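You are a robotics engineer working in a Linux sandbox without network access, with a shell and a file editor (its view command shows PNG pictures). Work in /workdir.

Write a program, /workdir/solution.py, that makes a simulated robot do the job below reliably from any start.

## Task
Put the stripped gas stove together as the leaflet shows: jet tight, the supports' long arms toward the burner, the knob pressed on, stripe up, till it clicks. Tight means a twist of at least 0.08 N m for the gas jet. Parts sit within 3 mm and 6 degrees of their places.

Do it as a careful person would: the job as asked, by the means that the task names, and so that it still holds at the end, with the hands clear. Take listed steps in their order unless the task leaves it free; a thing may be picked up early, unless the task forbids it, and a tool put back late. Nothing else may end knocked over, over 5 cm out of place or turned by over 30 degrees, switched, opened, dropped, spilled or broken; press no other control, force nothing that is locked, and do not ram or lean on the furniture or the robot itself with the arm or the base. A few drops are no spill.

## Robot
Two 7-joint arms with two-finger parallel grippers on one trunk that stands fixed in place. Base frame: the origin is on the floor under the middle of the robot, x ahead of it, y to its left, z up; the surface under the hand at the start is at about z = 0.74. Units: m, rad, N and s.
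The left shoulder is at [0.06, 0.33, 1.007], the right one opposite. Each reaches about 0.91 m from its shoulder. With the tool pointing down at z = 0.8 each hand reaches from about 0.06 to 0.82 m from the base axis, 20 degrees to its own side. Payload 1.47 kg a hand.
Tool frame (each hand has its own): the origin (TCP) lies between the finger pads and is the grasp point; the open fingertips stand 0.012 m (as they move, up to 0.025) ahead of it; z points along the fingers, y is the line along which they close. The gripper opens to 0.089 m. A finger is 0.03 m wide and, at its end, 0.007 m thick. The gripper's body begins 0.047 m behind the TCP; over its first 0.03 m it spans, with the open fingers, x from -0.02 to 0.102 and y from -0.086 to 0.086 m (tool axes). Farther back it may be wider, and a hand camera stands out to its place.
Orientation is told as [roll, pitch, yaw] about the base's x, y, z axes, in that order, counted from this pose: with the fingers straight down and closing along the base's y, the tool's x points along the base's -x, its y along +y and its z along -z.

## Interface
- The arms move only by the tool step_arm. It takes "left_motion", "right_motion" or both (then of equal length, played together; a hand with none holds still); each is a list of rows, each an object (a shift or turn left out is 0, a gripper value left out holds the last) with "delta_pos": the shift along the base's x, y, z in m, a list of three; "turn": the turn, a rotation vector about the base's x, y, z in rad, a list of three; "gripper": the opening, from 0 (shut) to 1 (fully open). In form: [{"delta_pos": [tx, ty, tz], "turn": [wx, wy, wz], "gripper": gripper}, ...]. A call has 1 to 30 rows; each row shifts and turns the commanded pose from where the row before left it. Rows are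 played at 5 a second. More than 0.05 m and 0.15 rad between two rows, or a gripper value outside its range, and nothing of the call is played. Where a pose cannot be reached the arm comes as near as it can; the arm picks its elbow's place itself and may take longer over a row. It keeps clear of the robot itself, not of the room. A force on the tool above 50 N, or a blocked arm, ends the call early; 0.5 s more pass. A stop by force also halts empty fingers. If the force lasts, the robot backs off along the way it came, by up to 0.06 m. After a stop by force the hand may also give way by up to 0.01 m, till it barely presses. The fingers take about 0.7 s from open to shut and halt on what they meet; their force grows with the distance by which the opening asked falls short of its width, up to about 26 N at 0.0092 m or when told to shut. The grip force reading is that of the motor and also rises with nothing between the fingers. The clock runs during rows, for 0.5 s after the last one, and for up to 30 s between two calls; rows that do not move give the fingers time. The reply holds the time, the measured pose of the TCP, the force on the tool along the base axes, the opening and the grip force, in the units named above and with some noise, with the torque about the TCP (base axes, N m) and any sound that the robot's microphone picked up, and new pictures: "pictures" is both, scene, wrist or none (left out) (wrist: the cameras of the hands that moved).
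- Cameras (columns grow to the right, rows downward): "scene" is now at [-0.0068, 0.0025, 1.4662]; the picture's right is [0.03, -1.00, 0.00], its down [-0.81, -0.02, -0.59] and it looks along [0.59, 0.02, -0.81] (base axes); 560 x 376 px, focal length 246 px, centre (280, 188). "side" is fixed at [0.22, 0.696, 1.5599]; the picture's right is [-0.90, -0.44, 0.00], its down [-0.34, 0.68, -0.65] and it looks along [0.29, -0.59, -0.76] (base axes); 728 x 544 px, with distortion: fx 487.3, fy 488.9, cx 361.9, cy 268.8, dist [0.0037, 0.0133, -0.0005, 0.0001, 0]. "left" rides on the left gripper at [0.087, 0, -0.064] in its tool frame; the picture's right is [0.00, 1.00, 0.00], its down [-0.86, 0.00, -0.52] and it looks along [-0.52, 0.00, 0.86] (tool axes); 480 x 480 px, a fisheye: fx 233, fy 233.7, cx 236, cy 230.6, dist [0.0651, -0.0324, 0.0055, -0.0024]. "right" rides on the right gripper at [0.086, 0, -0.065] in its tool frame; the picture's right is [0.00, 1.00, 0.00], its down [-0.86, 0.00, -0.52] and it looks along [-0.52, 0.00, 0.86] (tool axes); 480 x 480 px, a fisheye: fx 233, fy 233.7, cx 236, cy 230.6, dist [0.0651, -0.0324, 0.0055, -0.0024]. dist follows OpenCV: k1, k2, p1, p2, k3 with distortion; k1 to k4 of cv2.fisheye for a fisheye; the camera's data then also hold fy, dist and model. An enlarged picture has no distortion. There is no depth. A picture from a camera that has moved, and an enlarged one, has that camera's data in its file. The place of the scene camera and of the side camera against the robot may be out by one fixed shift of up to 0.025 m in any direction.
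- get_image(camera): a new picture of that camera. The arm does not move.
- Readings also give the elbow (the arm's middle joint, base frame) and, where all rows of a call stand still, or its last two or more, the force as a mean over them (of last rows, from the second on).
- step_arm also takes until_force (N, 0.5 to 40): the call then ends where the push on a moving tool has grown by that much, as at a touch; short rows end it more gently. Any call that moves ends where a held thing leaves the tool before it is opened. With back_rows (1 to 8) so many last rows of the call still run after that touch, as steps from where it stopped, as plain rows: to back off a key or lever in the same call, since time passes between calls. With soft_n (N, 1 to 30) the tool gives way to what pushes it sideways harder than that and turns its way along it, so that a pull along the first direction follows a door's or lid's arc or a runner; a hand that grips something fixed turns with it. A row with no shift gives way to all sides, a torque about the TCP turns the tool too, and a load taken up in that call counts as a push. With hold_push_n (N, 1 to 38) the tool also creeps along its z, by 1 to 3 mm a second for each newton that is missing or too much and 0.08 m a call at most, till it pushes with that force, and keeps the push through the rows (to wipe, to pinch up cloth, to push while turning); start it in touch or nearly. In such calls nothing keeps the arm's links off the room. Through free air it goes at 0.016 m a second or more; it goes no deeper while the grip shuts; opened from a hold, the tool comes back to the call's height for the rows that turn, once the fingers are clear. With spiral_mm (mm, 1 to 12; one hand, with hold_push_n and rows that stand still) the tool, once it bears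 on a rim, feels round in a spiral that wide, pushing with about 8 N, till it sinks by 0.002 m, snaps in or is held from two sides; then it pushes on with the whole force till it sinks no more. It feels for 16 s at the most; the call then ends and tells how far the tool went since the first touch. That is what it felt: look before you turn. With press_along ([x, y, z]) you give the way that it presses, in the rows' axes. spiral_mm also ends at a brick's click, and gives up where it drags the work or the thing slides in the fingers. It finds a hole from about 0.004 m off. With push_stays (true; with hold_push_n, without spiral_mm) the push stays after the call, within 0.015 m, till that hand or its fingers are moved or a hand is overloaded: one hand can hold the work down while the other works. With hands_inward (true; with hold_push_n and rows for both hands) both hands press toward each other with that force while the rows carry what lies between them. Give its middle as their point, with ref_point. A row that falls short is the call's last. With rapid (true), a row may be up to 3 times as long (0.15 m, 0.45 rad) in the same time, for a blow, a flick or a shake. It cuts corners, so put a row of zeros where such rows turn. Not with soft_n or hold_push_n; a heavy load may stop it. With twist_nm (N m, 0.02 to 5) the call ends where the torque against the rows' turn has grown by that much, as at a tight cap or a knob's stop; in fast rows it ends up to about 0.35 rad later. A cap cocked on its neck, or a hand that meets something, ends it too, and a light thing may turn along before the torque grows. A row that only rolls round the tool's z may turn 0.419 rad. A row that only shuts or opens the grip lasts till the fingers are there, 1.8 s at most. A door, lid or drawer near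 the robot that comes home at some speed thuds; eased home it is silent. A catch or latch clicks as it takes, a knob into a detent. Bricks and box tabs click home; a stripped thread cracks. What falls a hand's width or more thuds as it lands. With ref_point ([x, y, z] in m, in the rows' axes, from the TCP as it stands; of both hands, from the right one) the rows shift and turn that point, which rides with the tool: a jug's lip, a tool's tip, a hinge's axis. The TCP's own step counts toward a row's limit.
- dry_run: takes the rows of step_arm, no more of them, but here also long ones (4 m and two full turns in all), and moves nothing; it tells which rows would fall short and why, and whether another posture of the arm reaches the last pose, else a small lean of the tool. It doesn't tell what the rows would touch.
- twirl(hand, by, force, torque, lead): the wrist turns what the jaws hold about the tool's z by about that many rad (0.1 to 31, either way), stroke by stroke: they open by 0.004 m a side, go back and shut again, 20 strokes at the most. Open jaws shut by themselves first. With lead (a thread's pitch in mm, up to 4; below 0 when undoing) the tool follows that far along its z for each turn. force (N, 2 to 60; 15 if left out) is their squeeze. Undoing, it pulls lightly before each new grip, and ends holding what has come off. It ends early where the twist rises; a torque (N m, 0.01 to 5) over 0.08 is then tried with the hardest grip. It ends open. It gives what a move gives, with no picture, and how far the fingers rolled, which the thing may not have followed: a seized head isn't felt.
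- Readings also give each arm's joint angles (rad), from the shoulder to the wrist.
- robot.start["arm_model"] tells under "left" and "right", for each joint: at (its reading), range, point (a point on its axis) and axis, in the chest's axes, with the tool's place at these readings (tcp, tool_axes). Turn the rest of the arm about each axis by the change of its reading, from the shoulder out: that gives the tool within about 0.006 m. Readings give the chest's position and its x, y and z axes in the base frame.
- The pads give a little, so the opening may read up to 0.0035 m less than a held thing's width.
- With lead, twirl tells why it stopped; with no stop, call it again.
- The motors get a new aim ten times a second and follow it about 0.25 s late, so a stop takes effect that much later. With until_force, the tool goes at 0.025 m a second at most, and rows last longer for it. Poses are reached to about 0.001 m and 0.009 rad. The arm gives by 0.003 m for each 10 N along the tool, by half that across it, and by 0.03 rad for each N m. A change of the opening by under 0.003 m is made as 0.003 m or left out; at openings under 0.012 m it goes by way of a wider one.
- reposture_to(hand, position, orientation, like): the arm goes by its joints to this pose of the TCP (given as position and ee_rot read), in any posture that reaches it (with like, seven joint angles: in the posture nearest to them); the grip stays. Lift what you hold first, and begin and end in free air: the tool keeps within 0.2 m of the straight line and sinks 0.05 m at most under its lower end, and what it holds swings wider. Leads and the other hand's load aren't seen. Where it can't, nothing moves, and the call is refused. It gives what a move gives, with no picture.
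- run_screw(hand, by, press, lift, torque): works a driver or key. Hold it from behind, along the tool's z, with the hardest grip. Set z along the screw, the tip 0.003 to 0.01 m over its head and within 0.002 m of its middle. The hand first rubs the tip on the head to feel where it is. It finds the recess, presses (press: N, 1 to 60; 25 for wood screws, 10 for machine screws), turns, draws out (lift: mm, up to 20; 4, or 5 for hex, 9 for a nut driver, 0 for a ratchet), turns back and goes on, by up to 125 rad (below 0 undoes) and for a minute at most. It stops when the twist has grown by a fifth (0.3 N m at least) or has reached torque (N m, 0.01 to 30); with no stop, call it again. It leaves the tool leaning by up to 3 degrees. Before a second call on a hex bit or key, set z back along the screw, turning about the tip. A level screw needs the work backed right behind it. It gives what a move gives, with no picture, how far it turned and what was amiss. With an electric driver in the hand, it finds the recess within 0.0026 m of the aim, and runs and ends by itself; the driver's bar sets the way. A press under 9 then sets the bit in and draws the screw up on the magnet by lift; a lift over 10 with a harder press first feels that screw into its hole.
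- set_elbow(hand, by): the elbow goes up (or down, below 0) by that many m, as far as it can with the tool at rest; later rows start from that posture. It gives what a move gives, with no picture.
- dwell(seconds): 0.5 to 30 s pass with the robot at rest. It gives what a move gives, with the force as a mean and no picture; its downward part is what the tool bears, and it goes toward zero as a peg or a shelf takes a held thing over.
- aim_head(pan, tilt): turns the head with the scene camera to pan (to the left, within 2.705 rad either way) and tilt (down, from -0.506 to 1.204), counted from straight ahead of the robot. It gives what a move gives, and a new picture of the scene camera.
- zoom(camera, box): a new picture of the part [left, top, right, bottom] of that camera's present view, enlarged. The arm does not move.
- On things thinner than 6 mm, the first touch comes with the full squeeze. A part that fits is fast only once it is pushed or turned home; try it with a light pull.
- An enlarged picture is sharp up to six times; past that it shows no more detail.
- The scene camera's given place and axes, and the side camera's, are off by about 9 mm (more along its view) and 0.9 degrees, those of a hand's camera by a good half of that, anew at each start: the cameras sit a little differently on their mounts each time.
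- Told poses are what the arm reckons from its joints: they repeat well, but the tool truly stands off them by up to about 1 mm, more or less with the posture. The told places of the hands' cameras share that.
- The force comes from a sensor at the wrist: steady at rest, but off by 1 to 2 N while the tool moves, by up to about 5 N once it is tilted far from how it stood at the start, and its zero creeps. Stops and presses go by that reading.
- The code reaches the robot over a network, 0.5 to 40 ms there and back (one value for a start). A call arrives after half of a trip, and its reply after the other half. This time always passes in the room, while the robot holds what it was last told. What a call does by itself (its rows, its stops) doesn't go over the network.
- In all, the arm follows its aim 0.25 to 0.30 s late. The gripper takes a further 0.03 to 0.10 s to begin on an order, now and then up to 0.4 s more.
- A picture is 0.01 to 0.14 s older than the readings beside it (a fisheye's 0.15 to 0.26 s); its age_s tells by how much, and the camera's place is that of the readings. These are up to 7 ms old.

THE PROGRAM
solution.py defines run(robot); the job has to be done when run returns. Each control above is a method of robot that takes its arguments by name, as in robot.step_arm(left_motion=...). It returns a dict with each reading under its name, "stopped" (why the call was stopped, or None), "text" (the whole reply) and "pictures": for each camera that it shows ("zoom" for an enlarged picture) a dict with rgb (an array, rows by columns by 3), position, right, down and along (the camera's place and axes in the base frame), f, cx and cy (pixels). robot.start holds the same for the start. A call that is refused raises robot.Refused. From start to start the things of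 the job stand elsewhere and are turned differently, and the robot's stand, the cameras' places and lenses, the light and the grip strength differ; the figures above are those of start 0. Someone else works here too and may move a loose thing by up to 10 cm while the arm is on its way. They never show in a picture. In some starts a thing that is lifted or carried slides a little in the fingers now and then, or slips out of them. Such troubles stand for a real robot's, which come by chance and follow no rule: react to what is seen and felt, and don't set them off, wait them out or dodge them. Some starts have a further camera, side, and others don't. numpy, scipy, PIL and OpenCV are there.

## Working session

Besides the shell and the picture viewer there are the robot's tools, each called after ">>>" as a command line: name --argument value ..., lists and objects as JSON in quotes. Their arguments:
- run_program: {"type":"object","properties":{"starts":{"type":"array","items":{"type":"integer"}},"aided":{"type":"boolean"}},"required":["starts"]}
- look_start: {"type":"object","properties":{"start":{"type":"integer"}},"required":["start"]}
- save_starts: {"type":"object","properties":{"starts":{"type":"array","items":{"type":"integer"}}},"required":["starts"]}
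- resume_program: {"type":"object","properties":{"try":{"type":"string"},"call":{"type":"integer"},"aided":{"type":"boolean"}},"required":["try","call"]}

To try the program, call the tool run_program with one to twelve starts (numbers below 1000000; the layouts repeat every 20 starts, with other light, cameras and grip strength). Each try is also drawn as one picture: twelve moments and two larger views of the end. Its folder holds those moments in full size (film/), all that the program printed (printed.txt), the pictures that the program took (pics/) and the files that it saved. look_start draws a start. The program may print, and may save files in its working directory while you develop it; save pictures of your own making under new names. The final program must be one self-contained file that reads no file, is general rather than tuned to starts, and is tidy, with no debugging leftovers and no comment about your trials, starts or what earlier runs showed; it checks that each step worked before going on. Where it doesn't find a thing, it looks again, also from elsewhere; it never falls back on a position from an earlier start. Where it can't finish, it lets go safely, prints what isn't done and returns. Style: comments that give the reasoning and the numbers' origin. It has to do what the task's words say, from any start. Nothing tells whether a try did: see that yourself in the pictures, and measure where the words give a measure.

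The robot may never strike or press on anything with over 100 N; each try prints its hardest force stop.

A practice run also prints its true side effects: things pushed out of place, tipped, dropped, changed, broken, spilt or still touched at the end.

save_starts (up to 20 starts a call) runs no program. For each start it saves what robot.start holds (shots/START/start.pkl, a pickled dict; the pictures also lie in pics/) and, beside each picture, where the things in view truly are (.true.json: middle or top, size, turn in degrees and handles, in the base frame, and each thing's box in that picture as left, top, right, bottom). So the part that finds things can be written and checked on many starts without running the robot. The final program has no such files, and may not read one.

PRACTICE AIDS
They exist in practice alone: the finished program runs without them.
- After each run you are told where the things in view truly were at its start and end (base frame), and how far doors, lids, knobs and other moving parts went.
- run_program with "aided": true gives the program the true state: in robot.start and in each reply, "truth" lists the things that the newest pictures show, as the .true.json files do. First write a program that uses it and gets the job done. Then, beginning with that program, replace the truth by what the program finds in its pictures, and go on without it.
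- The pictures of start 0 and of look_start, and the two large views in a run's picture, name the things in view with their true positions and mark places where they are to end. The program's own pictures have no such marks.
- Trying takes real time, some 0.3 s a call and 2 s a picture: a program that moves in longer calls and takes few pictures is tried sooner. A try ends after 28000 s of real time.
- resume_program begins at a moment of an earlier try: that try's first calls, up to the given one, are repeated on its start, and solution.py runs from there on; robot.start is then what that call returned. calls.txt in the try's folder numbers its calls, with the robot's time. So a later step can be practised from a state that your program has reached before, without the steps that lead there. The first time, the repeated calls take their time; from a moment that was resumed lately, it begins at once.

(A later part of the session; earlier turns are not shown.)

```bash
cd /workdir; sed -n 150,400p truth_all.txt | cut -c1-150 | awk '{print}' | sed 's/\[0.0[0-9]*, 0.[0-9]*, 0.0[0-9]*\] / /' | grep -v "knob rest\|support rack" | sed 's/\[0.74[0-9]*, 0.[0-9]*\] *$//' 
```

```text
   burner cup [0.422, -0.309, 0.766]  -159.0 0 
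   canister bay cover [0.658, -0.039, 0.753]  -88.0 0 
   drip pan [0.624, 0.499, 0.754] [0.22, 0.22, 0.028] 91.0 0 
   gas jet [0.416, 0.484, 0.757]  -88.0 0 
   gas knob [0.42, -0.062, 0.768]  -82.0 90 
   heat cover [0.642, -0.45, 0.751] [0.135, 0.135, 0.022] -90.0 0 
   pan support [0.632, -0.163, 0.775]  -98.0 0 
   pan support [0.671, -0.168, 0.775]  -98.0 0 
   pan support [0.711, -0.174, 0.775]  -98.0 0 
   pan support [0.751, -0.179, 0.775]  -98.0 0 
   spark igniter [0.418, 0.434, 0.78]  -88.0 0 
   stripped gas stove [0.581, 0.19, 0.779] [0.335, 0.277, 0.078] -90.0 0 
== 10 [0.3833, 0.078, 1.0684] [0.3878, -0.2516, 1.0598] [0.11, 0.913] [-0.0001, 0.0, 1.007] ['scene', 'right', 'left', 'side']
   burner cap [0.501, -0.371, 0.748]  -145.0 0 
   burner crown [0.428, 0.48, 0.756]  -96.0 0 
   burner cup [0.843, -0.314, 0.766]  171.0 0 
   canister bay cover [0.592, -0.145, 0.753]  -90.0 0 
   drip pan [0.687, 0.422, 0.754] [0.22, 0.22, 0.028] -85.0 0 
   gas jet [0.419, 0.395, 0.757]  -96.0 0 
   gas knob [0.402, -0.158, 0.768]  -83.0 90 
   pan support [0.489, -0.239, 0.775]  -90.0 0 
   pan support [0.529, -0.238, 0.775]  -90.0 0 
   pan support [0.569, -0.238, 0.775]  -90.0 0 
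   pan support [0.609, -0.238, 0.775]  -90.0 0 
   spark igniter [0.414, 0.346, 0.78]  -96.0 0 
   stripped gas stove [0.581, 0.09, 0.779] [0.335, 0.277, 0.078] -90.0 0 
== 11 [0.3608, 0.1542, 1.1094] [0.4168, -0.2018, 1.0163] [0.342, 1.023] [0.0002, -0.0002, 1.0069] ['scene', 'right', 'left', 'side']
   burner cap [0.31, -0.212, 0.748]  -110.0 0 
   burner crown [0.263, 0.63, 0.756]  -88.0 0 
   burner cup [0.548, -0.24, 0.766]  -116.0 0 
   canister bay cover [0.48, -0.004, 0.753]  -95.0 0 
   drip pan [0.512, 0.561, 0.754] [0.22, 0.22, 0.028] 4.0 0 
   gas jet [0.267, 0.546, 0.757]  -88.0 0 
   gas knob [0.288, -0.076, 0.768]  -112.0 90 
   heat cover [0.492, -0.4, 0.751] [0.135, 0.135, 0.022] -90.0 0 
   pan support [0.455, -0.138, 0.775]  -83.0 0 
   pan support [0.495, -0.133, 0.775]  -83.0 0 
   pan support [0.535, -0.128, 0.775]  -83.0 0 
   pan support [0.574, -0.123, 0.775]  -83.0 0 
   spark igniter [0.269, 0.496, 0.78]  -88.0 0 
   stripped gas stove [0.431, 0.24, 0.779] [0.335, 0.277, 0.078] -90.0 0 
== 12 [0.3804, 0.0933, 1.1168] [0.4154, -0.2613, 1.1174] [0.258, 0.934] [-0.0001, -0.0001, 1.0071] ['scene', 'right', 'left', 'side']
   burner cap [0.493, -0.263, 0.748]  75.0 0 
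   burner crown [0.404, 0.53, 0.756]  -83.0 0 
   burner cup [0.483, -0.173, 0.766]  -111.0 0 
   canister bay cover [0.542, -0.045, 0.753]  -90.0 0 
   drip pan [0.667, 0.524, 0.754] [0.22, 0.22, 0.028] -6.0 0 
   gas jet [0.415, 0.446, 0.757]  -83.0 0 
   gas knob [0.383, -0.148, 0.768]  -111.0 90 
   pan support [0.591, -0.146, 0.775]  -102.0 0 
   pan support [0.63, -0.155, 0.775]  -102.0 0 
   pan support [0.669, -0.163, 0.775]  -102.0 0 
   pan support [0.708, -0.172, 0.775]  -102.0 0 
   spark igniter [0.421, 0.396, 0.78]  -83.0 0 
   stripped gas stove [0.513, 0.166, 0.779] [0.335, 0.277, 0.078] -180.0 0 
== 13 [0.5415, 0.3369, 1.0317] [0.3782, -0.1017, 1.0668] [0.295, 0.937] [-0.0, 0.0, 1.007] ['scene', 'right', 'left', 'side']
   burner cap [0.341, 0.15, 0.748]  111.0 0 
   burner crown [0.382, 0.6, 0.756]  -90.0 0 
   burner cup [0.775, -0.024, 0.766]  81.0 0 
   burner parts board [0.382, 0.54, 0.753] [0.25, 0.076, 0.026] -90.0 0 
   canister bay cover [0.564, -0.005, 0.753]  -86.0 0 
   drip pan [0.601, 0.57, 0.754] [0.22, 0.22, 0.028] -108.0 0 
   gas jet [0.382, 0.515, 0.757]  -90.0 0 
   gas knob [0.371, -0.03, 0.768]  -82.0 90 
   pan support [0.47, -0.142, 0.775]  -86.0 0 
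   pan support [0.51, -0.139, 0.775]  -86.0 0 
   pan support [0.55, -0.136, 0.775]  -86.0 0 
   pan support [0.59, -0.133, 0.775]  -86.0 0 
   spark igniter [0.382, 0.465, 0.78]  -90.0 0 
   stripped gas stove [0.531, 0.24, 0.779] [0.335, 0.277, 0.078] -90.0 0 
== 14 [0.3823, 0.0848, 1.0841] [0.4193, -0.3303, 1.0224] [0.113, 0.949] [-0.0, 0.0, 1.0069] ['scene', 'right', 'left', 'side']
   burner cap [0.611, -0.349, 0.748]  23.0 0 
   burner crown [0.383, 0.51, 0.756]  -92.0 0 
   burner cup [0.374, -0.375, 0.766]  -33.0 0 
   canister bay cover [0.554, -0.115, 0.753]  -90.0 0 
   drip pan [0.611, 0.463, 0.754] [0.22, 0.22, 0.028] -174.0 0 
   gas jet [0.38, 0.425, 0.757]  -92.0 0 
   gas knob [0.352, -0.138, 0.768]  -96.0 90 
   heat cover [0.592, -0.5, 0.751] [0.135, 0.135, 0.022] -90.0 0 
   pan support [0.525, -0.224, 0.775]  -91.0 0 
   pan support [0.565, -0.225, 0.775]  -91.0 0 
   pan support [0.605, -0.225, 0.775]  -91.0 0 
   pan support [0.645, -0.226, 0.775]  -91.0 0 
   spark igniter [0.379, 0.375, 0.78]  -92.0 0 
   stripped gas stove [0.531, 0.14, 0.779] [0.335, 0.277, 0.078] -90.0 0 
== 15 [0.3848, 0.0749, 1.1108] [0.4575, -0.3058, 1.016] [0.157, 1.035] [-0.0, -0.0001, 1.0071] ['scene', 'right', 'left', 'side']
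   burner cap [0.265, -0.203, 0.748]  81.0 0 
   burner crown [0.277, 0.582, 0.756]  -87.0 0 
   burner cup [0.351, -0.326, 0.766]  -20.0 0 
   canister bay cover [0.5, -0.036, 0.753]  -87.0 0 
   drip pan [0.472, 0.508, 0.754] [0.22, 0.22, 0.028] -172.0 0 
   gas jet [0.282, 0.497, 0.757]  -87.0 0 
   gas knob [0.351, -0.183, 0.768]  -79.0 90 
   heat cover [0.492, -0.45, 0.751] [0.135, 0.135, 0.022] -90.0 0 
   pan support [0.506, -0.181, 0.775]  -93.0 0 
   pan support [0.545, -0.183, 0.775]  -93.0 0 
   pan support [0.585, -0.186, 0.775]  -93.0 0 
   pan support [0.625, -0.188, 0.775]  -93.0 0 
   spark igniter [0.285, 0.447, 0.78]  -87.0 0 
   stripped gas stove [0.431, 0.19, 0.779] [0.335, 0.277, 0.078] -90.0 0 
== 16 [0.4313, 0.1684, 1.0134] [0.363, -0.1477, 1.115] [0.3, 0.934] [-0.0001, -0.0001, 1.0069] ['scene', 'right', 'left', 'side']
   burner cap [0.468, -0.174, 0.748]  15.0 0 
   burner crown [0.372, 0.577, 0.756]  -88.0 0 
   burner cup [0.497, -0.082, 0.766]  167.0 0 
   burner parts board [0.374, 0.517, 0.753] [0.25, 0.076, 0.026] -88.0 0 
   canister bay cover [0.727, -0.02, 0.753]  -180.0 0 
   drip pan [0.588, 0.514, 0.754] [0.22, 0.22, 0.028] 158.0 0 
   gas jet [0.375, 0.492, 0.757]  -88.0 0 
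   gas knob [0.382, -0.038, 0.768]  -124.0 90 
   pan support [0.55, -0.208, 0.775]  -97.0 0 
   pan support [0.59, -0.213, 0.775]  -97.0 0 
   pan support [0.63, -0.217, 0.775]  -97.0 0 
   pan support [0.669, -0.222, 0.775]  -97.0 0 
   spark igniter [0.377, 0.442, 0.78]  -88.0 0 
   stripped gas stove [0.531, 0.19, 0.779] [0.335, 0.277, 0.078] -90.0 0 
== 17 [0.4496, 0.1111, 1.008] [0.3691, -0.2784, 1.0831] [0.099, 0.901] [0.0, 0.0001, 1.0071] ['scene', 'right', 'left', 'side']
   burner cap [0.462, -0.311, 0.748]  -40.0 0 
   burner crown [0.388, 0.522, 0.756]  -85.0 0 
   burner cup [0.687, -0.361, 0.766]  160.0 0 
   burner parts board [0.394, 0.463, 0.753] [0.25, 0.076, 0.026] -85.0 0 
   canister bay cover [0.553, -0.103, 0.753]  -84.0 0 
   drip pan [0.611, 0.451, 0.754] [0.22, 0.22, 0.028] -173.0 0 
   gas jet [0.396, 0.438, 0.757]  -85.0 0 
   gas knob [0.421, -0.205, 0.768]  -76.0 90 
   leaflet [0.85, 0.074, 0.873] [0.42, 0.193, 0.265] -99.0 0 [0.74, 1.005] 
   pan support [0.656, -0.24, 0.775]  -73.0 0 
   pan support [0.695, -0.228, 0.775]  -73.0 0 
   pan support [0.733, -0.217, 0.775]  -73.0 0 
   pan support [0.771, -0.205, 0.775]  -73.0 0 
   spark igniter [0.4, 0.388, 0.78]  -85.0 0 
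   stripped gas stove [0.531, 0.14, 0.779] [0.335, 0.277, 0.078] -90.0 0 
== 18 [0.364, 0.143, 1.1089] [0.4065, -0.2222, 1.0614] [0.141, 0.963] [-0.0002, -0.0003, 1.007] ['scene', 'right', 'left', 'side']
   burner cap [0.351, -0.384, 0.748]  -20.0 0 
   burner crown [0.331, 0.514, 0.756]  -95.0 0 
   burner cup [0.757, -0.154, 0.766]  -46.0 0 
   canister bay cover [0.525, -0.077, 0.753]  -87.0 0 
   drip pan [0.533, 0.459, 0.754] [0.22, 0.22, 0.028] -90.0 0 
   gas jet [0.325, 0.429, 0.757]  -95.0 0 
   gas knob [0.406, -0.194, 0.768]  -97.0 90 
   heat cover [0.542, -0.5, 0.751] [0.135, 0.135, 0.022] -90.0 0 
   pan support [0.487, -0.245, 0.775]  -62.0 0 
   pan support [0.522, -0.226, 0.775]  -62.0 0 
   pan support [0.557, -0.207, 0.775]  -62.0 0 
   pan support [0.592, -0.188, 0.775]  -62.0 0 
   spark igniter [0.32, 0.38, 0.78]  -95.0 0 
   stripped gas stove [0.466, 0.141, 0.779] [0.335, 0.277, 0.078] -7.0 0 
== 19 [0.3866, 0.0656, 1.0679] [0.4273, -0.3202, 1.0531] [0.173, 0.963] [0.0, 0.0001, 1.0069] ['scene', 'right', 'left', 'side']
   burner cap [0.338, -0.048, 0.748]  -77.0 0 
   burner crown [0.367, 0.471, 0.756]  -86.0 0 
   burner cup [0.451, -0.233, 0.766]  -102.0 0 
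   canister bay cover [0.525, -0.132, 0.753]  -90.0 0 
   drip pan [0.584, 0.412, 0.754] [0.22, 0.22, 0.028] -70.0 0 
   gas jet [0.373, 0.387, 0.757]  -86.0 0 
   gas knob [0.36, -0.234, 0.768]  -94.0 90 
   heat cover [0.592, -0.55, 0.751] [0.135, 0.135, 0.022] -90.0 0 
   pan support [0.574, -0.247, 0.775]  -93.0 0 
   pan support [0.614, -0.249, 0.775]  -93.0 0 
   pan support [0.654, -0.251, 0.775]  -93.0 0 
   pan support [0.694, -0.252, 0.775]  -93.0 0 
   spark igniter [0.376, 0.337, 0.78]  -86.0 0 
   stripped gas stove [0.531, 0.09, 0.779] [0.335, 0.277, 0.078] -90.0 0 
```

View /workdir/view/sc0.png

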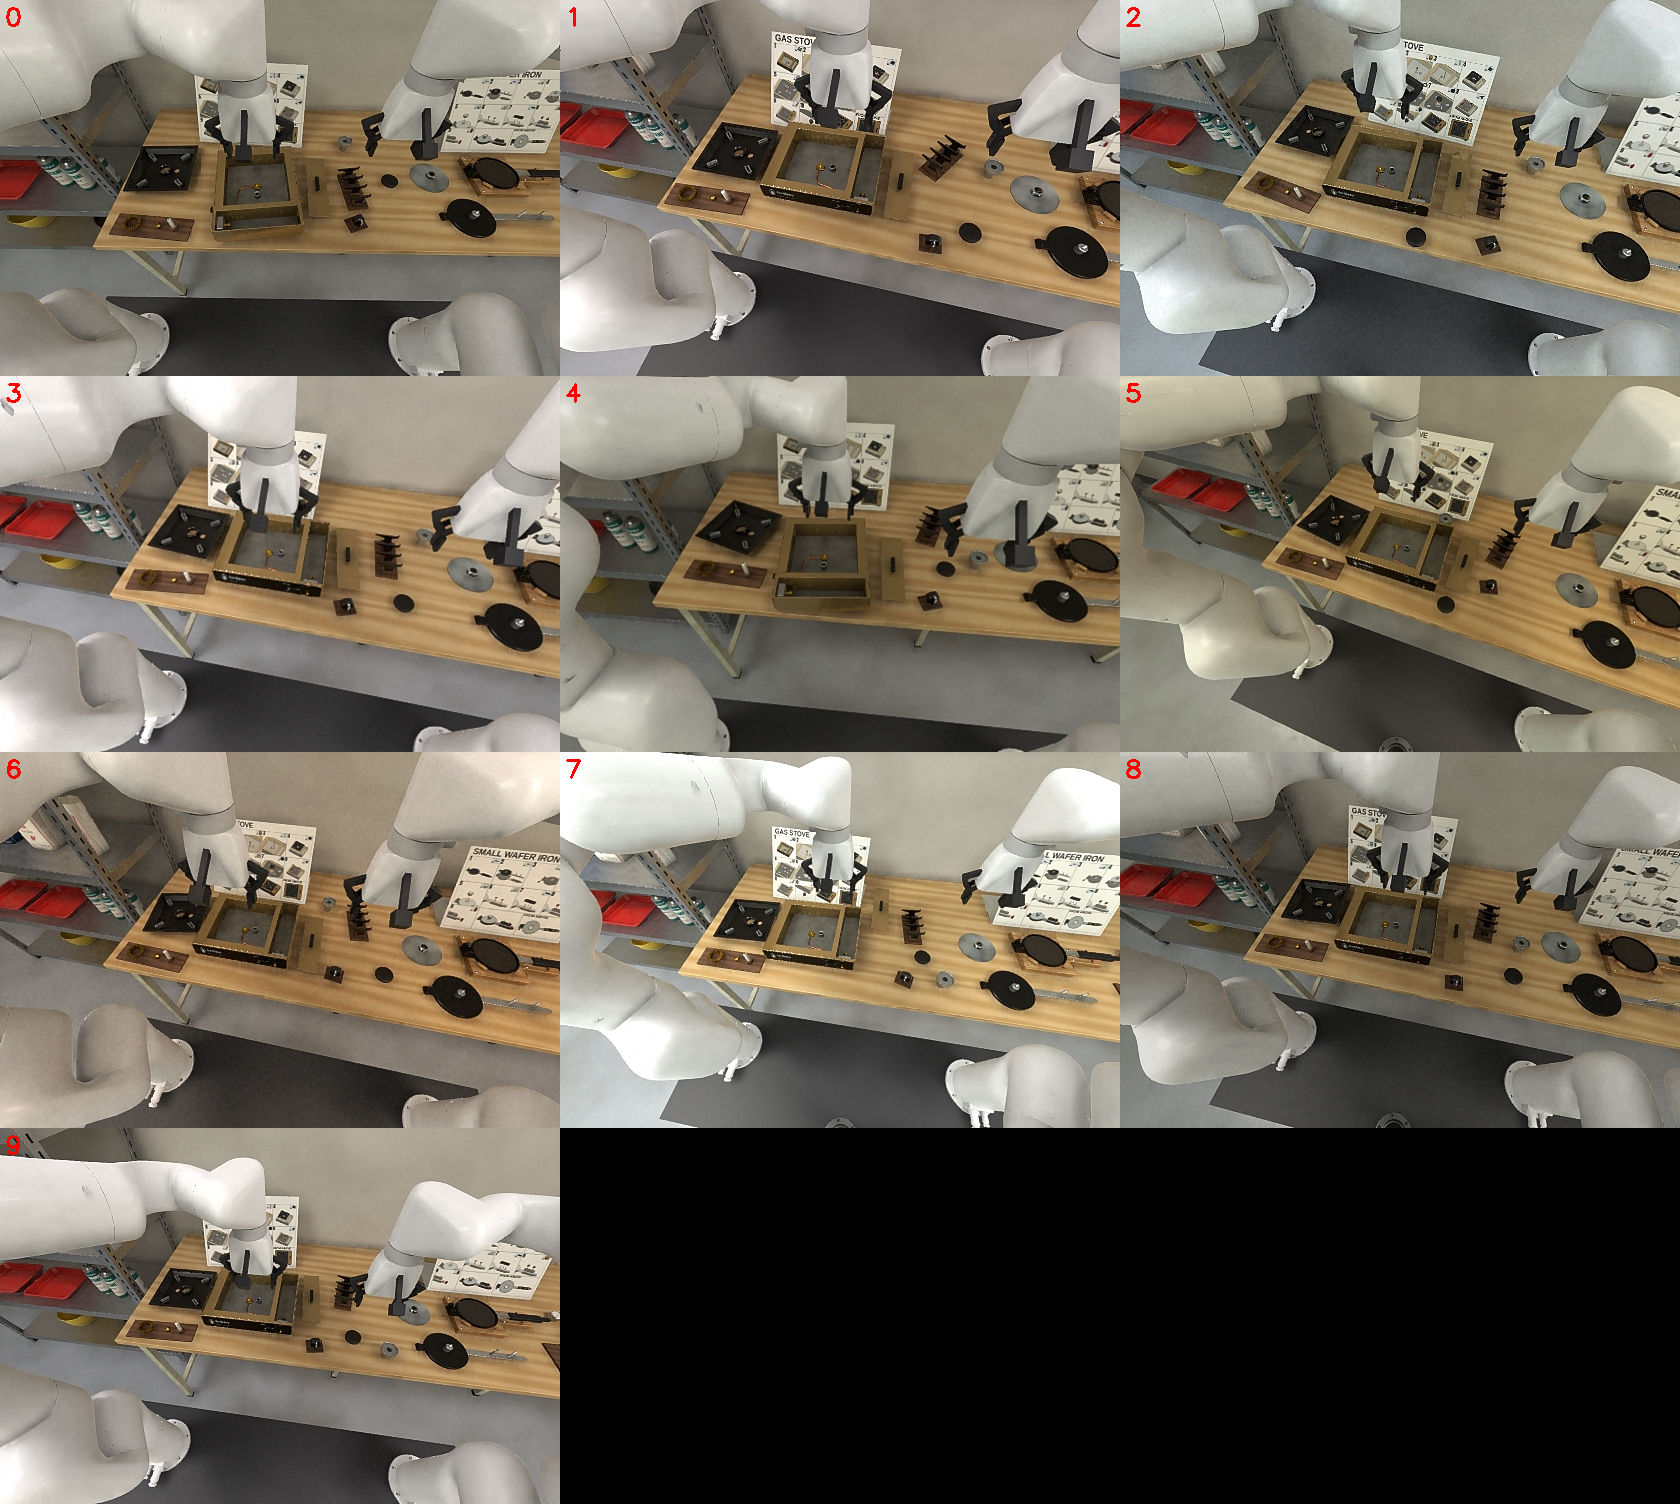

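View /workdir/view/sc10.png

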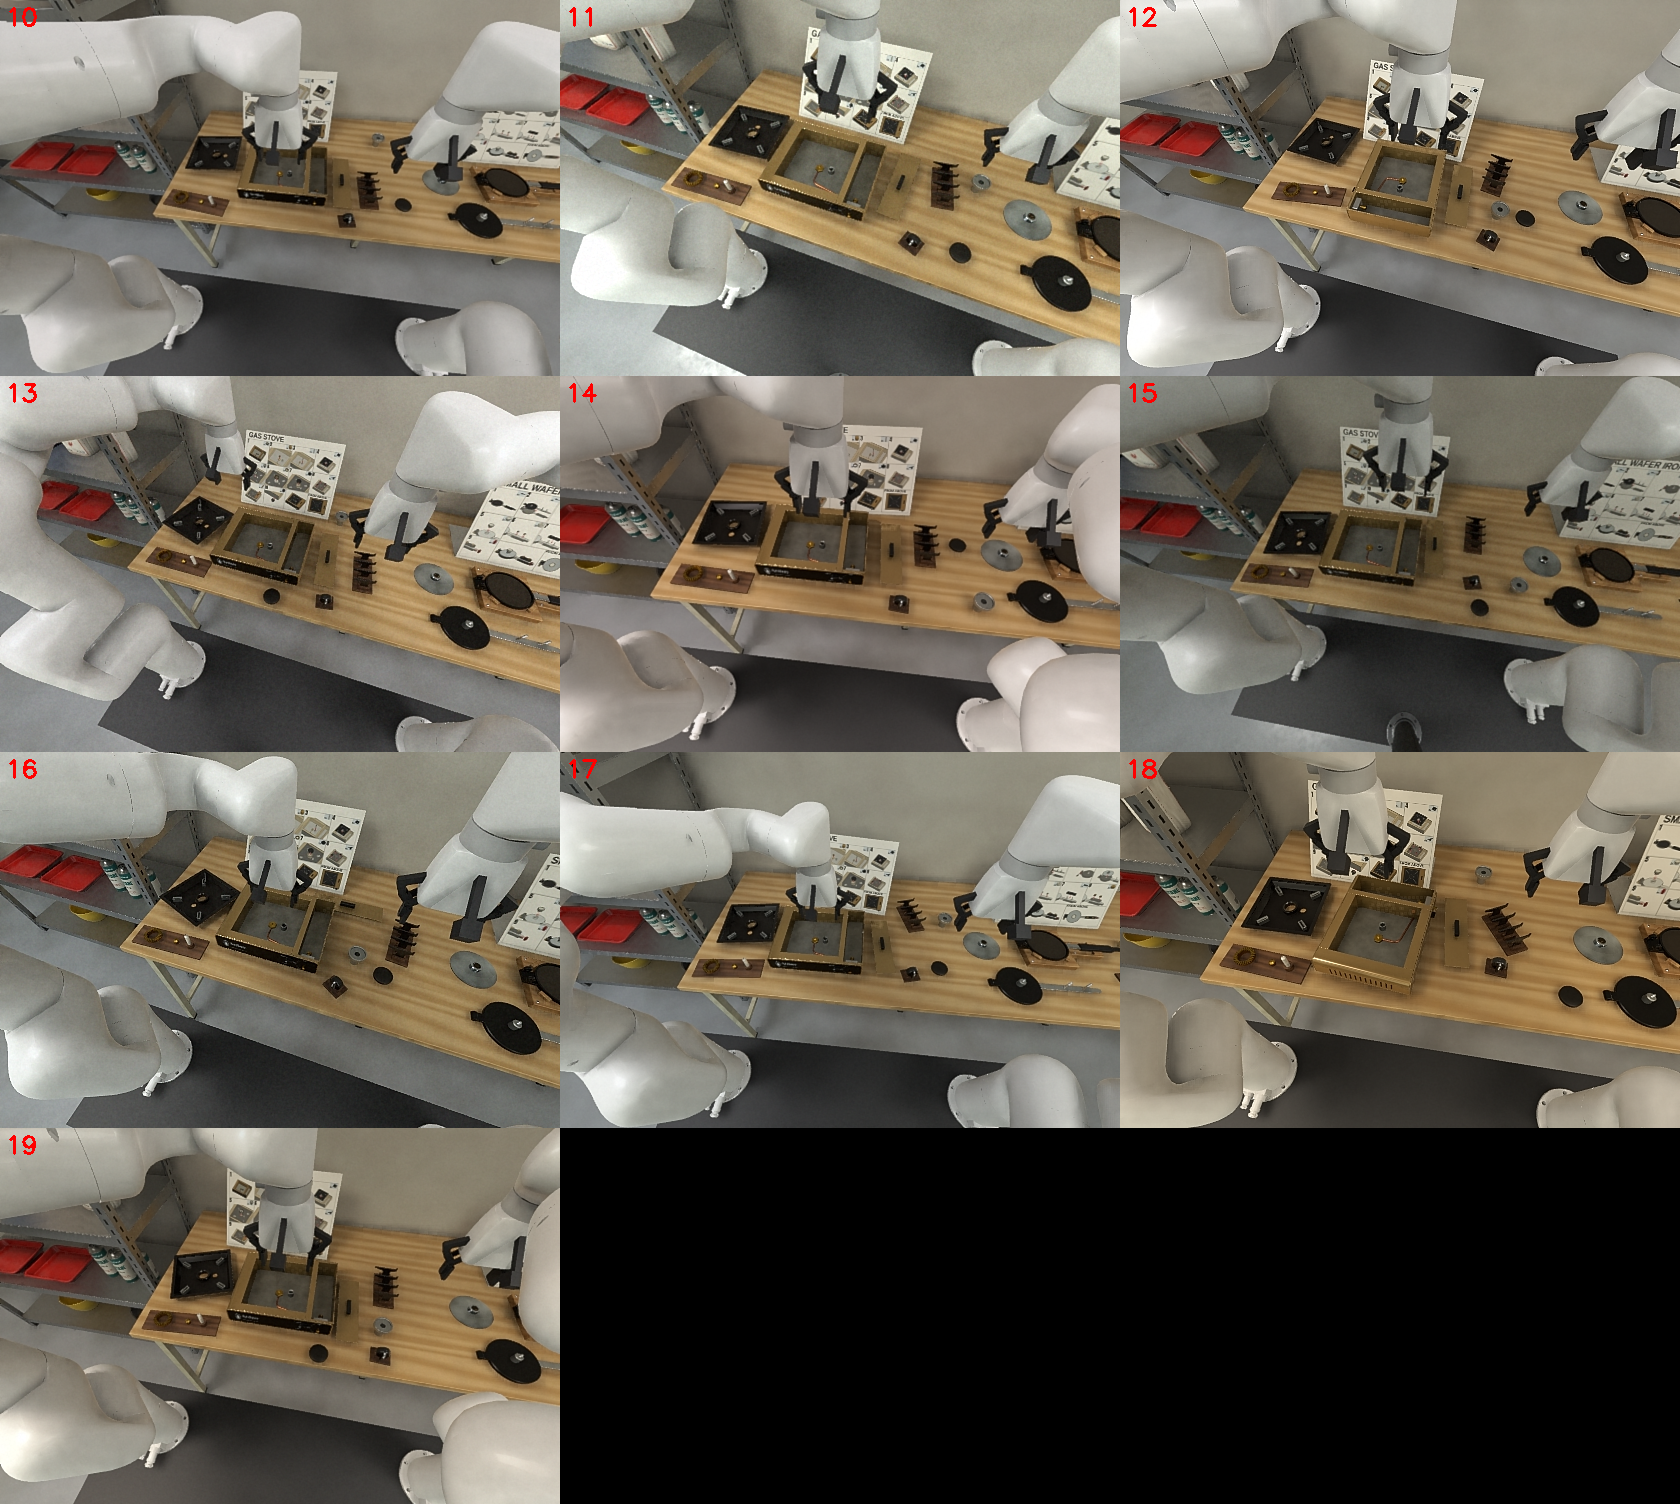

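```bash
cd /workdir; mkdir -p dev; cat > dev/xlib.py <<'EOF'
import numpy as np, cv2, json, pickle, math, time
from scipy.spatial.transform import Rotation as Rot
R0=np.diag([-1.,1.,-1.])
def rotof(rpy): return Rot.from_euler('xyz',rpy).as_matrix()@R0
def rpyof(R): return Rot.from_matrix(R@R0.T).as_euler('xyz')
def Rz(a): return Rot.from_rotvec([0,0,a]).as_matrix()
def Ry(a): return Rot.from_rotvec([0,a,0]).as_matrix()
def Rx(a): return Rot.from_rotvec([a,0,0]).as_matrix()
class X:
    def __init__(s,robot):
        s.r=robot; s.last=robot.start; s.n=0
    def pose(s,h): return np.array(s.last[h+'_position']),rotof(s.last[h+'_ee_rot'])
    def rows(s,h,p,R=None,g=None,step=0.045,ang=0.14):
        p0,Ra=s.pose(h)
        if R is None: R=Ra
        d=np.array(p)-p0; w=Rot.from_matrix(R@Ra.T).as_rotvec()
        n=int(max(1,math.ceil(np.linalg.norm(d)/step),math.ceil(np.linalg.norm(w)/ang)))
        rows=[{'delta_pos':list(map(float,d/n)),'turn':list(map(float,w/n))} for _ in range(n)]
        if g is not None:
            for r in rows: r['gripper']=g
        return rows
    def go(s,h,p,R=None,g=None,step=0.045,ang=0.14,**kw):
        rows=s.rows(h,p,R,g,step,ang)
        for i in range(0,len(rows),30):
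            s.last=s.r.step_arm(**{h+'_motion':rows[i:i+30]},**kw)
            if s.last['stopped']: print('STOP',s.last['stopped']); break
        return s.last
    def save(s,name,pic):
        cv2.imwrite(name+'.png',pic['rgb'][...,::-1])
        json.dump({k:(v.tolist() if hasattr(v,'tolist') else v) for k,v in pic.items() if k!='rgb'},open(name+'.json','w'))
    def img(s,cam,name):
        r=s.r.get_image(camera=cam); s.save(name,r['pictures'][cam]); return r
    def zoom(s,cam,box,name):
        r=s.r.zoom(camera=cam,box=[int(b) for b in box]); s.save(name,r['pictures']['zoom']); return r
def project(pic,P):
    P=np.atleast_2d(P)-pic['position']
    x,y,z=P@pic['right'],P@pic['down'],P@pic['along']
    if pic.get('model')=='fisheye':
        r=np.hypot(x,y); th=np.arctan2(r,z); k=pic['dist']
        td=th*(1+k[0]*th**2+k[1]*th**4+k[2]*th**6+k[3]*th**8)
        s=td/np.maximum(r,1e-12)
        return np.stack([pic['cx']+pic['f']*x*s,pic['cy']+pic['fy']*y*s],1)
    return np.stack([pic['cx']+pic['f']*x/z,pic['cy']+pic.get('fy',pic['f'])*y/z],1)
EOF
cat > dev/e1.py <<'EOF'
def run(robot):
    x=X(robot)
    import os; print(os.getcwd(), os.listdir('.'))
    print(robot.start.get('truth'))
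    print(dir(robot))
    x.go('left',[0.35,0.55,1.1])
    x.go('right',[0.35,-0.4,1.1])
    print(x.last['text'])
    r=robot.aim_head(pan=0.2,tilt=0.65); print(r['text']); print(r.get('truth'))
    pic=r['pictures']['scene']; x.save('sc',pic)
    u=project(pic,[0.8,0.15,0.87])[0]
    print(u)
    r=x.zoom('scene',[u[0]-80,u[1]-60,u[0]+80,u[1]+60],'leaf'); print(r['text'], {k:v for k,v in r['pictures']['zoom'].items() if k!='rgb'}, r['pictures']['zoom']['rgb'].shape)
    # hand camera toward leaflet
    x.go('left',[0.58,0.15,1.02],Ry(-0.5)@R0)
    print(x.last['text'])
    r=x.img('left','l0')
    for i,(a,b) in enumerate([(120,90),(240,90),(120,200),(240,200)]):
        r=x.zoom('left',[a,b,a+130,b+130],'lz%d'%i)
    print(r['text'], {k:v for k,v in r['pictures']['zoom'].items() if k!='rgb'}, r['pictures']['zoom']['rgb'].shape)
EOF
cat dev/xlib.py dev/e1.py > solution.py
```

```text
(no output)
```

>>> run_program --starts '[1]' --aided true

```text
start 1: the program ran to its end; ended at 10 s after 10 calls; force stops 0; side effects: none; picture: runs/002_start1/film.png
truly, at the start (base frame, m): stripped gas stove middle [0.481, 0.19, 0.779], turned -90.0 degrees; spark igniter middle [0.316, 0.452, 0.78], turned -87.0 degrees; drip pan middle [0.503, 0.507, 0.754], turned -90.0 degrees; burner cup middle [0.586, -0.317, 0.766], turned -8.0 degrees; burner crown middle [0.309, 0.587, 0.756], turned -87.0 degrees; burner cap middle [0.364, -0.251, 0.748], turned 148.0 degrees; canister bay cover middle [0.492, -0.045, 0.753], turned -90.0 degrees; pan support middle [0.561, -0.13, 0.775], turned -124.0 degrees; pan support middle [0.595, -0.153, 0.775], turned -124.0 degrees; pan support middle [0.628, -0.175, 0.775], turned -124.0 degrees; pan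 support middle [0.661, -0.197, 0.775], turned -124.0 degrees; gas jet middle [0.314, 0.502, 0.757], turned -87.0 degrees; gas knob middle [0.304, -0.147, 0.768], turned -87.0 degrees; knob rest middle [0.31, -0.146, 0.746], turned -87.0 degrees
truly, at the end (base frame, m): stripped gas stove middle [0.481, 0.19, 0.779], turned -90.0 degrees; spark igniter middle [0.316, 0.452, 0.78], turned -87.0 degrees; drip pan middle [0.503, 0.507, 0.754], turned -90.0 degrees; burner cup middle [0.586, -0.317, 0.766], turned -8.0 degrees; burner crown middle [0.309, 0.587, 0.756], turned -87.0 degrees; burner cap middle [0.364, -0.251, 0.748], turned 148.0 degrees; canister bay cover middle [0.492, -0.045, 0.753], turned -90.0 degrees; pan support middle [0.561, -0.13, 0.775], turned -124.0 degrees; pan support middle [0.595, -0.153, 0.775], turned -124.0 degrees; pan support middle [0.628, -0.175, 0.775], turned -124.0 degrees; pan support middle [0.661, -0.197, 0.775], turned -124.0 degrees; gas jet middle [0.314, 0.502, 0.757], turned -87.0 degrees; gas knob middle [0.304, -0.147, 0.768], turned -87.0 degrees; leaflet middle [0.748, 0.236, 0.873], turned -93.0 degrees; upper baking plate middle [0.37, -0.607, 0.766], turned -90.0 degrees; heat cover middle [0.542, -0.45, 0.751], turned -90.0 degrees
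5], 'yaw': -124.0, 'tilt': 0, 'foot_top_z': [0.748, 0.803]}, {'name': 'pan support', 'centre': [0.628, -0.175, 0.775], 'size': [0.078, 0.004, 0.055], 'yaw': -124.0, 'tilt': 0, 'foot_top_z': [0.748, 0.803]}, {'name': 'pan support', 'centre': [0.661, -0.197, 0.775], 'size': [0.078, 0.004, 0.055], 'yaw': -124.0, 'tilt': 0, 'foot_top_z': [0.748, 0.803]}, {'name': 'gas jet', 'centre': [0.314, 0.502, 0.757], 'size': [0.015, 0.015, 0.018], 'yaw': -87.0, 'tilt': 0, 'foot_top_z': [0.748, 0.766]}, {'name': 'gas knob', 'centre': [0.304, -0.147, 0.768], 'size': [0.039, 0.039, 0.029], 'yaw': -87.0, 'tilt': 90, 'foot_top_z': [0.749, 0.788]}, {'name': 'burner parts board', 'centre': [0.312, 0.527, 0.753], 'size': [0.25, 0.076, 0.026], 'yaw': -87.0, 'tilt': 0, 'foot_top_z': [0.74, 0.766]}, {'name': 'upper baking plate', 'centre': [0.37, -0.607, 0.766], 'size': [0.368, 0.143, 0.051], 'yaw': -90.0, 'tilt': 0, 'foot_top_z': [0.74, 0.791]}, {'name': 'heat cover', 'centre': [0.542, -0.45, 0.751], 'size': [0.135, 0.135, 0.022], 'yaw': -90.0, 'tilt': 0, 'foot_top_z': [0.74, 0.762]}]
[288.47767196 193.29256612]
3.13 times; it has an f, cx and cy of its own {'position': array([0.0126, 0.0232, 1.4978]), 'right': array([ 0.1981, -0.9802,  0.    ]), 'down': array([-0.5914, -0.1195, -0.7975]), 'along': array([ 0.7817,  0.158 , -0.6034]), 'f': 850.0, 'cx': 254.9, 'cy': 172.3, 'age_s': 0.033} (376, 560, 3)
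time: 9.7
left_position: [0.5794, 0.1522, 1.0199]
left_ee_rot: [0.002, -0.501, -0.004]
left_wrist_force: [-0.1, 0.0, 0.1]
left_moment: [0.0, -0.01, 0.0]
left_opening: 0.0888
left_gripper_force: 0.0
left_joint angles: [1.932, -0.494, -1.367, 2.075, -0.962, 0.904, -2.138]
left_elbow: [0.1542, 0.4331, 1.2702]
right_position: [0.3495, -0.4, 1.1002]
right_ee_rot: [0.002, 0.002, 0.002]
right_wrist_force: [-0.3, 0.0, -0.1]
right_moment: [0.0, -0.05, 0.01]
right_opening: 0.0888
right_gripper_force: 0.0
right_joint angles: [0.935, -0.909, -0.667, 2.155, -0.517, 1.751, -2.759]
right_elbow: [-0.0361, -0.515, 1.2191]
left joints allow a turn about the tool's z of: [1.047, -5.411]
chest position: [-0.0001, 0.0, 1.007]
chest axes: [[1.0, 0.0, 0.0], [0.0, 1.0, 0.0], [0.0, 0.0, 1.0]]
head pan, tilt: [0.199, 0.648]
3.13 times; it has an f, cx and cy of its own {'position': array([0.4714, 0.1532, 1.0358]), 'right': array([0.0017, 1.    , 0.0011]), 'down': array([ 0.5041, -0.0018,  0.8637]), 'along': array([ 0.8637, -0.001 , -0.5041]), 'f': 730.3, 'cx': -12.7, 'cy': 110.6, 'age_s': 0.247} (480, 480, 3)
```

```bash
cd /workdir; ls -R runs/002_start1; cut -c1-400 runs/002_start1/printed.txt | head -40; cat runs/002_start1/calls.txt | cut -c1-200
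```

```text
runs/002_start1:
calls.txt
film
film.png
l0.json
l0.png
leaf.json
leaf.png
lz0.json
lz0.png
lz1.json
lz1.png
lz2.json
lz2.png
lz3.json
lz3.png
pics
printed.txt
sc.json
sc.png
solution.py

runs/002_start1/film:
00_0s.png
01_0s.png
02_0s.png
03_6s.png
04_6s.png
05_6s.png
06_6s.png
07_6s.png
08_6s.png
09_10s.png
10_10s.png
11_10s.png

runs/002_start1/pics:
000_left.json
000_left.png
000_right.json
000_right.png
000_scene.json
000_scene.png
000_side.json
000_side.png
003_scene.json
003_scene.png
004_zoom.json
004_zoom.png
006_left.json
006_left.png
007_zoom.json
007_zoom.png
008_zoom.json
008_zoom.png
009_zoom.json
009_zoom.png
010_zoom.json
010_zoom.png
/workdir/runs/002_start1 ['.link', 'solution.py', 'printed.txt', 'pics']
[{'name': 'stripped gas stove', 'centre': [0.481, 0.19, 0.779], 'size': [0.335, 0.277, 0.078], 'yaw': -90.0, 'tilt': 0, 'foot_top_z': [0.74, 0.818]}, {'name': 'spark igniter', 'centre': [0.316, 0.452, 0.78], 'size': [0.012, 0.012, 0.065], 'yaw': -87.0, 'tilt': 0, 'foot_top_z': [0.748, 0.813]}, {'name': 'drip pan', 'centre': [0.503, 0.507, 0.754], 'size': [0.22, 0.22, 0.028], 'yaw': -90.0, 'tilt': 
['Refused', '__class__', '__delattr__', '__dict__', '__dir__', '__doc__', '__eq__', '__firstlineno__', '__format__', '__ge__', '__getattr__', '__getattribute__', '__getstate__', '__gt__', '__hash__', '__init__', '__init_subclass__', '__le__', '__lt__', '__module__', '__ne__', '__new__', '__reduce__', '__reduce_ex__', '__repr__', '__setattr__', '__sizeof__', '__static_attributes__', '__str__', '__s
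time: 4.9
left_position: [0.3507, 0.5486, 1.1002]
left_ee_rot: [0.0, 0.0, 0.002]
left_wrist_force: [0.1, 0.1, 0.0]
left_moment: [-0.02, 0.01, 0.0]
left_opening: 0.0888
left_gripper_force: 0.1
left_joint angles: [1.054, -1.103, -0.86, 1.95, -0.819, 1.955, -2.95]
left_elbow: [-0.027, 0.5639, 1.1689]
right_position: [0.3495, -0.4002, 1.1001]
right_ee_rot: [0.005, 0.002, 0.002]
right_wrist_force: [-0.2, 0.1, -0.2]
right_moment: [-0.02, -0.03, 0.0]
right_opening: 0.0888
right_gripper_force: 0.1
right_joint angles: [0.935, -0.911, -0.668, 2.155, -0.515, 1.751, -2.761]
right_elbow: [-0.0361, -0.515, 1.2191]
right joints allow a turn about the tool's z of: [6.283, -1.222]
chest position: [-0.0001, 0.0, 1.007]
chest axes: [[1.0, -0.0001, 0.0], [0.0001, 1.0, 0.0], [0.0, 0.0, 1.0]]
head pan, tilt: [0.222, 0.991]
time: 6.2
left_position: [0.3506, 0.5486, 1.1003]
left_ee_rot: [0.0, 0.0, 0.002]
left_wrist_force: [-0.2, 0.1, -0.1]
left_moment: [-0.01, -0.02, 0.01]
left_opening: 0.0888
left_gripper_force: 0.1
left_joint angles: [1.054, -1.103, -0.86, 1.95, -0.819, 1.955, -2.95]
left_elbow: [-0.0271, 0.5639, 1.1701]
right_position: [0.3495, -0.4, 1.1001]
right_ee_rot: [0.002, 0.002, 0.002]
right_wrist_force: [-0.1, 0.1, -0.1]
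right_moment: [-0.02, -0.02, 0.01]
right_opening: 0.0888
right_gripper_force: 0.1
right_joint angles: [0.935, -0.909, -0.667, 2.155, -0.517, 1.751, -2.759]
1 3.4 s step_arm
2 4.9 s step_arm
3 6.2 s aim_head
4 6.2 s zoom
5 9.7 s step_arm
6 9.7 s get_image
7 9.8 s zoom
8 9.8 s zoom
9 9.8 s zoom
10 9.8 s zoom
```

View /workdir/runs/002_start1/leaf.png

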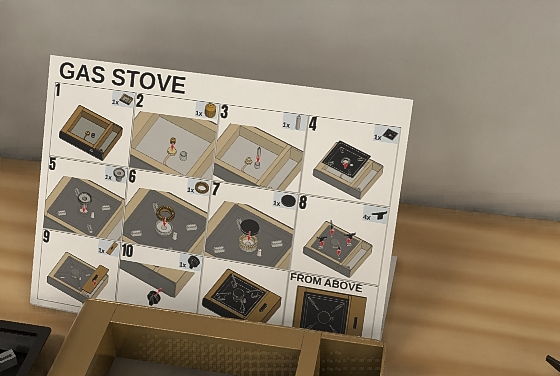

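View /workdir/runs/002_start1/l0.png

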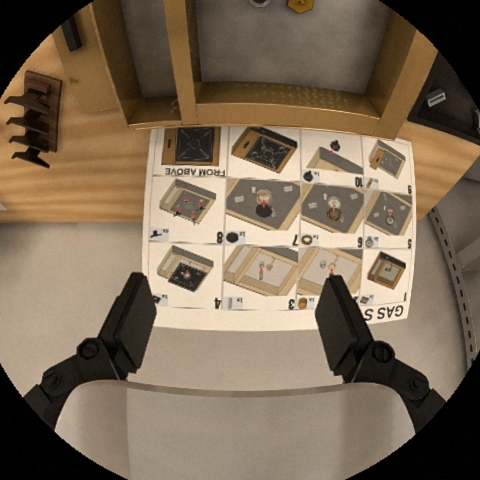

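View /workdir/runs/002_start1/film.png

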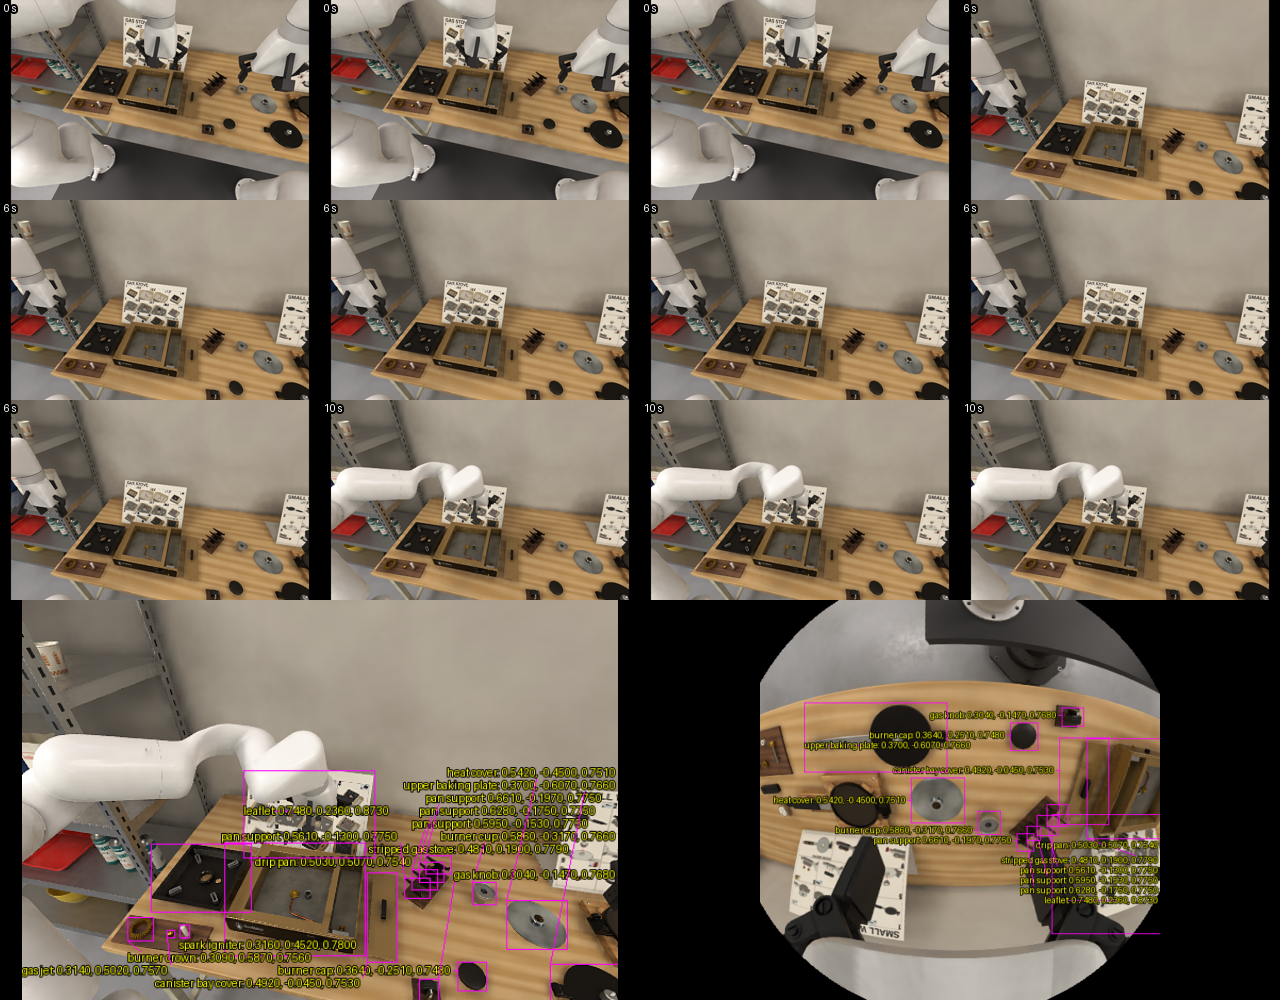

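```bash
cd /workdir; cat >> dev/xlib.py <<'EOF'
def zoomat(x,cam,P,half,name,pic=None):
    if pic is None: pic=x.r.get_image(camera=cam)['pictures'][cam]
    u=project(pic,P)[0]
    H,W=pic['rgb'].shape[:2]
    a=int(np.clip(u[0]-half,0,W-2*half)); b=int(np.clip(u[1]-half,0,H-2*half))
    x.zoom(cam,[a,b,a+2*half,b+2*half],name)
    return pic
CAMP=np.array([0.087,0,-0.064]); CAMA=np.array([-0.52,0,0.855])
def lookpose(P,dist,R):
    "tool position so that the hand camera looks at P from dist"
    return np.array(P)-R@(CAMP+CAMA*dist)
def truth(robot):
    T={}
    for t in robot.start['truth']: T.setdefault(t['name'],[]).append(t)
    return T
EOF
cat > dev/e2.py <<'EOF'
def run(robot):
    x=X(robot)
    x.go('right',[0.35,-0.4,1.1])
    # leaflet at .85,.074,.873 yaw -99
    L=np.array([0.85,0.074,0.873]); a=np.radians(-9)
    x.go('left',[0.66,0.11,1.02],Rz(a)@Ry(-0.45)@R0)
    r=x.img('left','l0'); pic=r['pictures']['left']
    ex=Rz(a)@np.array([0,-1,0.]); 
    up=Rz(a)@np.array([0.5,0,0.866])
    for i in range(3):
        for j in range(4):
            pass
    for k,(u,v) in enumerate([(u,v) for v in (120,175,230) for u in (110,175,240,305)]):
        x.zoom('left',[u,v,u+80,v+80],'lz%02d'%k)
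EOF
cat dev/xlib.py dev/e2.py > solution.py
```

```text
(no output)
```

>>> run_program --starts '[17]' --aided true

```text
start 17: the program ran to its end; ended at 4 s after 15 calls; force stops 0; side effects: none; picture: runs/003_start17/film.png
truly, at the start (base frame, m): stripped gas stove middle [0.531, 0.14, 0.779], turned -90.0 degrees; spark igniter middle [0.4, 0.388, 0.78], turned -85.0 degrees; drip pan middle [0.611, 0.451, 0.754], turned -173.0 degrees; burner cup middle [0.687, -0.361, 0.766], turned 160.0 degrees; burner crown middle [0.388, 0.522, 0.756], turned -85.0 degrees; burner cap middle [0.462, -0.311, 0.748], turned -40.0 degrees; canister bay cover middle [0.553, -0.103, 0.753], turned -84.0 degrees; pan support middle [0.656, -0.24, 0.775], turned -73.0 degrees; pan support middle [0.695, -0.228, 0.775], turned -73.0 degrees; pan support middle [0.733, -0.217, 0.775], turned -73.0 degrees; pan support middle [0.771, -0.205, 0.775], turned -73.0 degrees; gas jet middle [0.396, 0.438, 0.757], turned -85.0 degrees; gas knob middle [0.421, -0.205, 0.768], turned -76.0 degrees; knob rest middle [0.426, -0.204, 0.746], turned -76.0 degrees; leaflet middle [0.85, 0.074, 0.873], turned -99.0 degrees; burner parts board middle [0.394, 0.463, 0.753], turned -85.0 degrees
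truly, at the end (base frame, m): stripped gas stove middle [0.531, 0.14, 0.779], turned -90.0 degrees; spark igniter middle [0.4, 0.388, 0.78], turned -85.0 degrees; drip pan middle [0.611, 0.451, 0.754], turned -173.0 degrees; burner cup middle [0.687, -0.361, 0.766], turned 160.0 degrees; burner crown middle [0.388, 0.522, 0.756], turned -85.0 degrees; burner cap middle [0.462, -0.311, 0.748], turned -40.0 degrees; canister bay cover middle [0.553, -0.103, 0.753], turned -84.0 degrees; pan support middle [0.656, -0.24, 0.775], turned -73.0 degrees; pan support middle [0.695, -0.228, 0.775], turned -73.0 degrees; pan support middle [0.733, -0.217, 0.775], turned -73.0 degrees; pan support middle [0.771, -0.205, 0.775], turned -73.0 degrees; gas jet middle [0.396, 0.438, 0.757], turned -85.0 degrees; gas knob middle [0.421, -0.205, 0.768], turned -76.0 degrees; leaflet middle [0.85, 0.074, 0.873], turned -99.0 degrees; upper baking plate middle [0.42, -0.657, 0.766], turned -90.0 degrees; knob rest middle [0.426, -0.204, 0.746], turned -76.0 degrees
```

```bash
cd /workdir; cat > dev/mont.py <<'EOF'
import sys,cv2,numpy as np,os
# usage: mont.py out cols scale rot files...
out,cols,sc,rot=sys.argv[1],int(sys.argv[2]),float(sys.argv[3]),int(sys.argv[4])
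fs=sys.argv[5:]
ims=[]
for f in fs:
    i=cv2.imread(f)
    if rot: i=np.ascontiguousarray(i[::-1,::-1])
    if sc!=1: i=cv2.resize(i,None,fx=sc,fy=sc,interpolation=cv2.INTER_AREA if sc<1 else cv2.INTER_CUBIC)
    cv2.putText(i,os.path.basename(f)[:-4],(4,14),0,0.5,(0,0,255),1)
    ims.append(i)
h=max(i.shape[0] for i in ims); w=max(i.shape[1] for i in ims)
ims=[cv2.copyMakeBorder(i,0,h-i.shape[0],0,w-i.shape[1],0) for i in ims]
while len(ims)%cols: ims.append(ims[0]*0)
cv2.imwrite(out,np.vstack([np.hstack(ims[r:r+cols]) for r in range(0,len(ims),cols)]))
EOF
cd runs/003_start17; python3 ../../dev/mont.py ../../view/m.png 4 1 1 $(ls lz*.png | sort -r)
```

```text
(no output)
```

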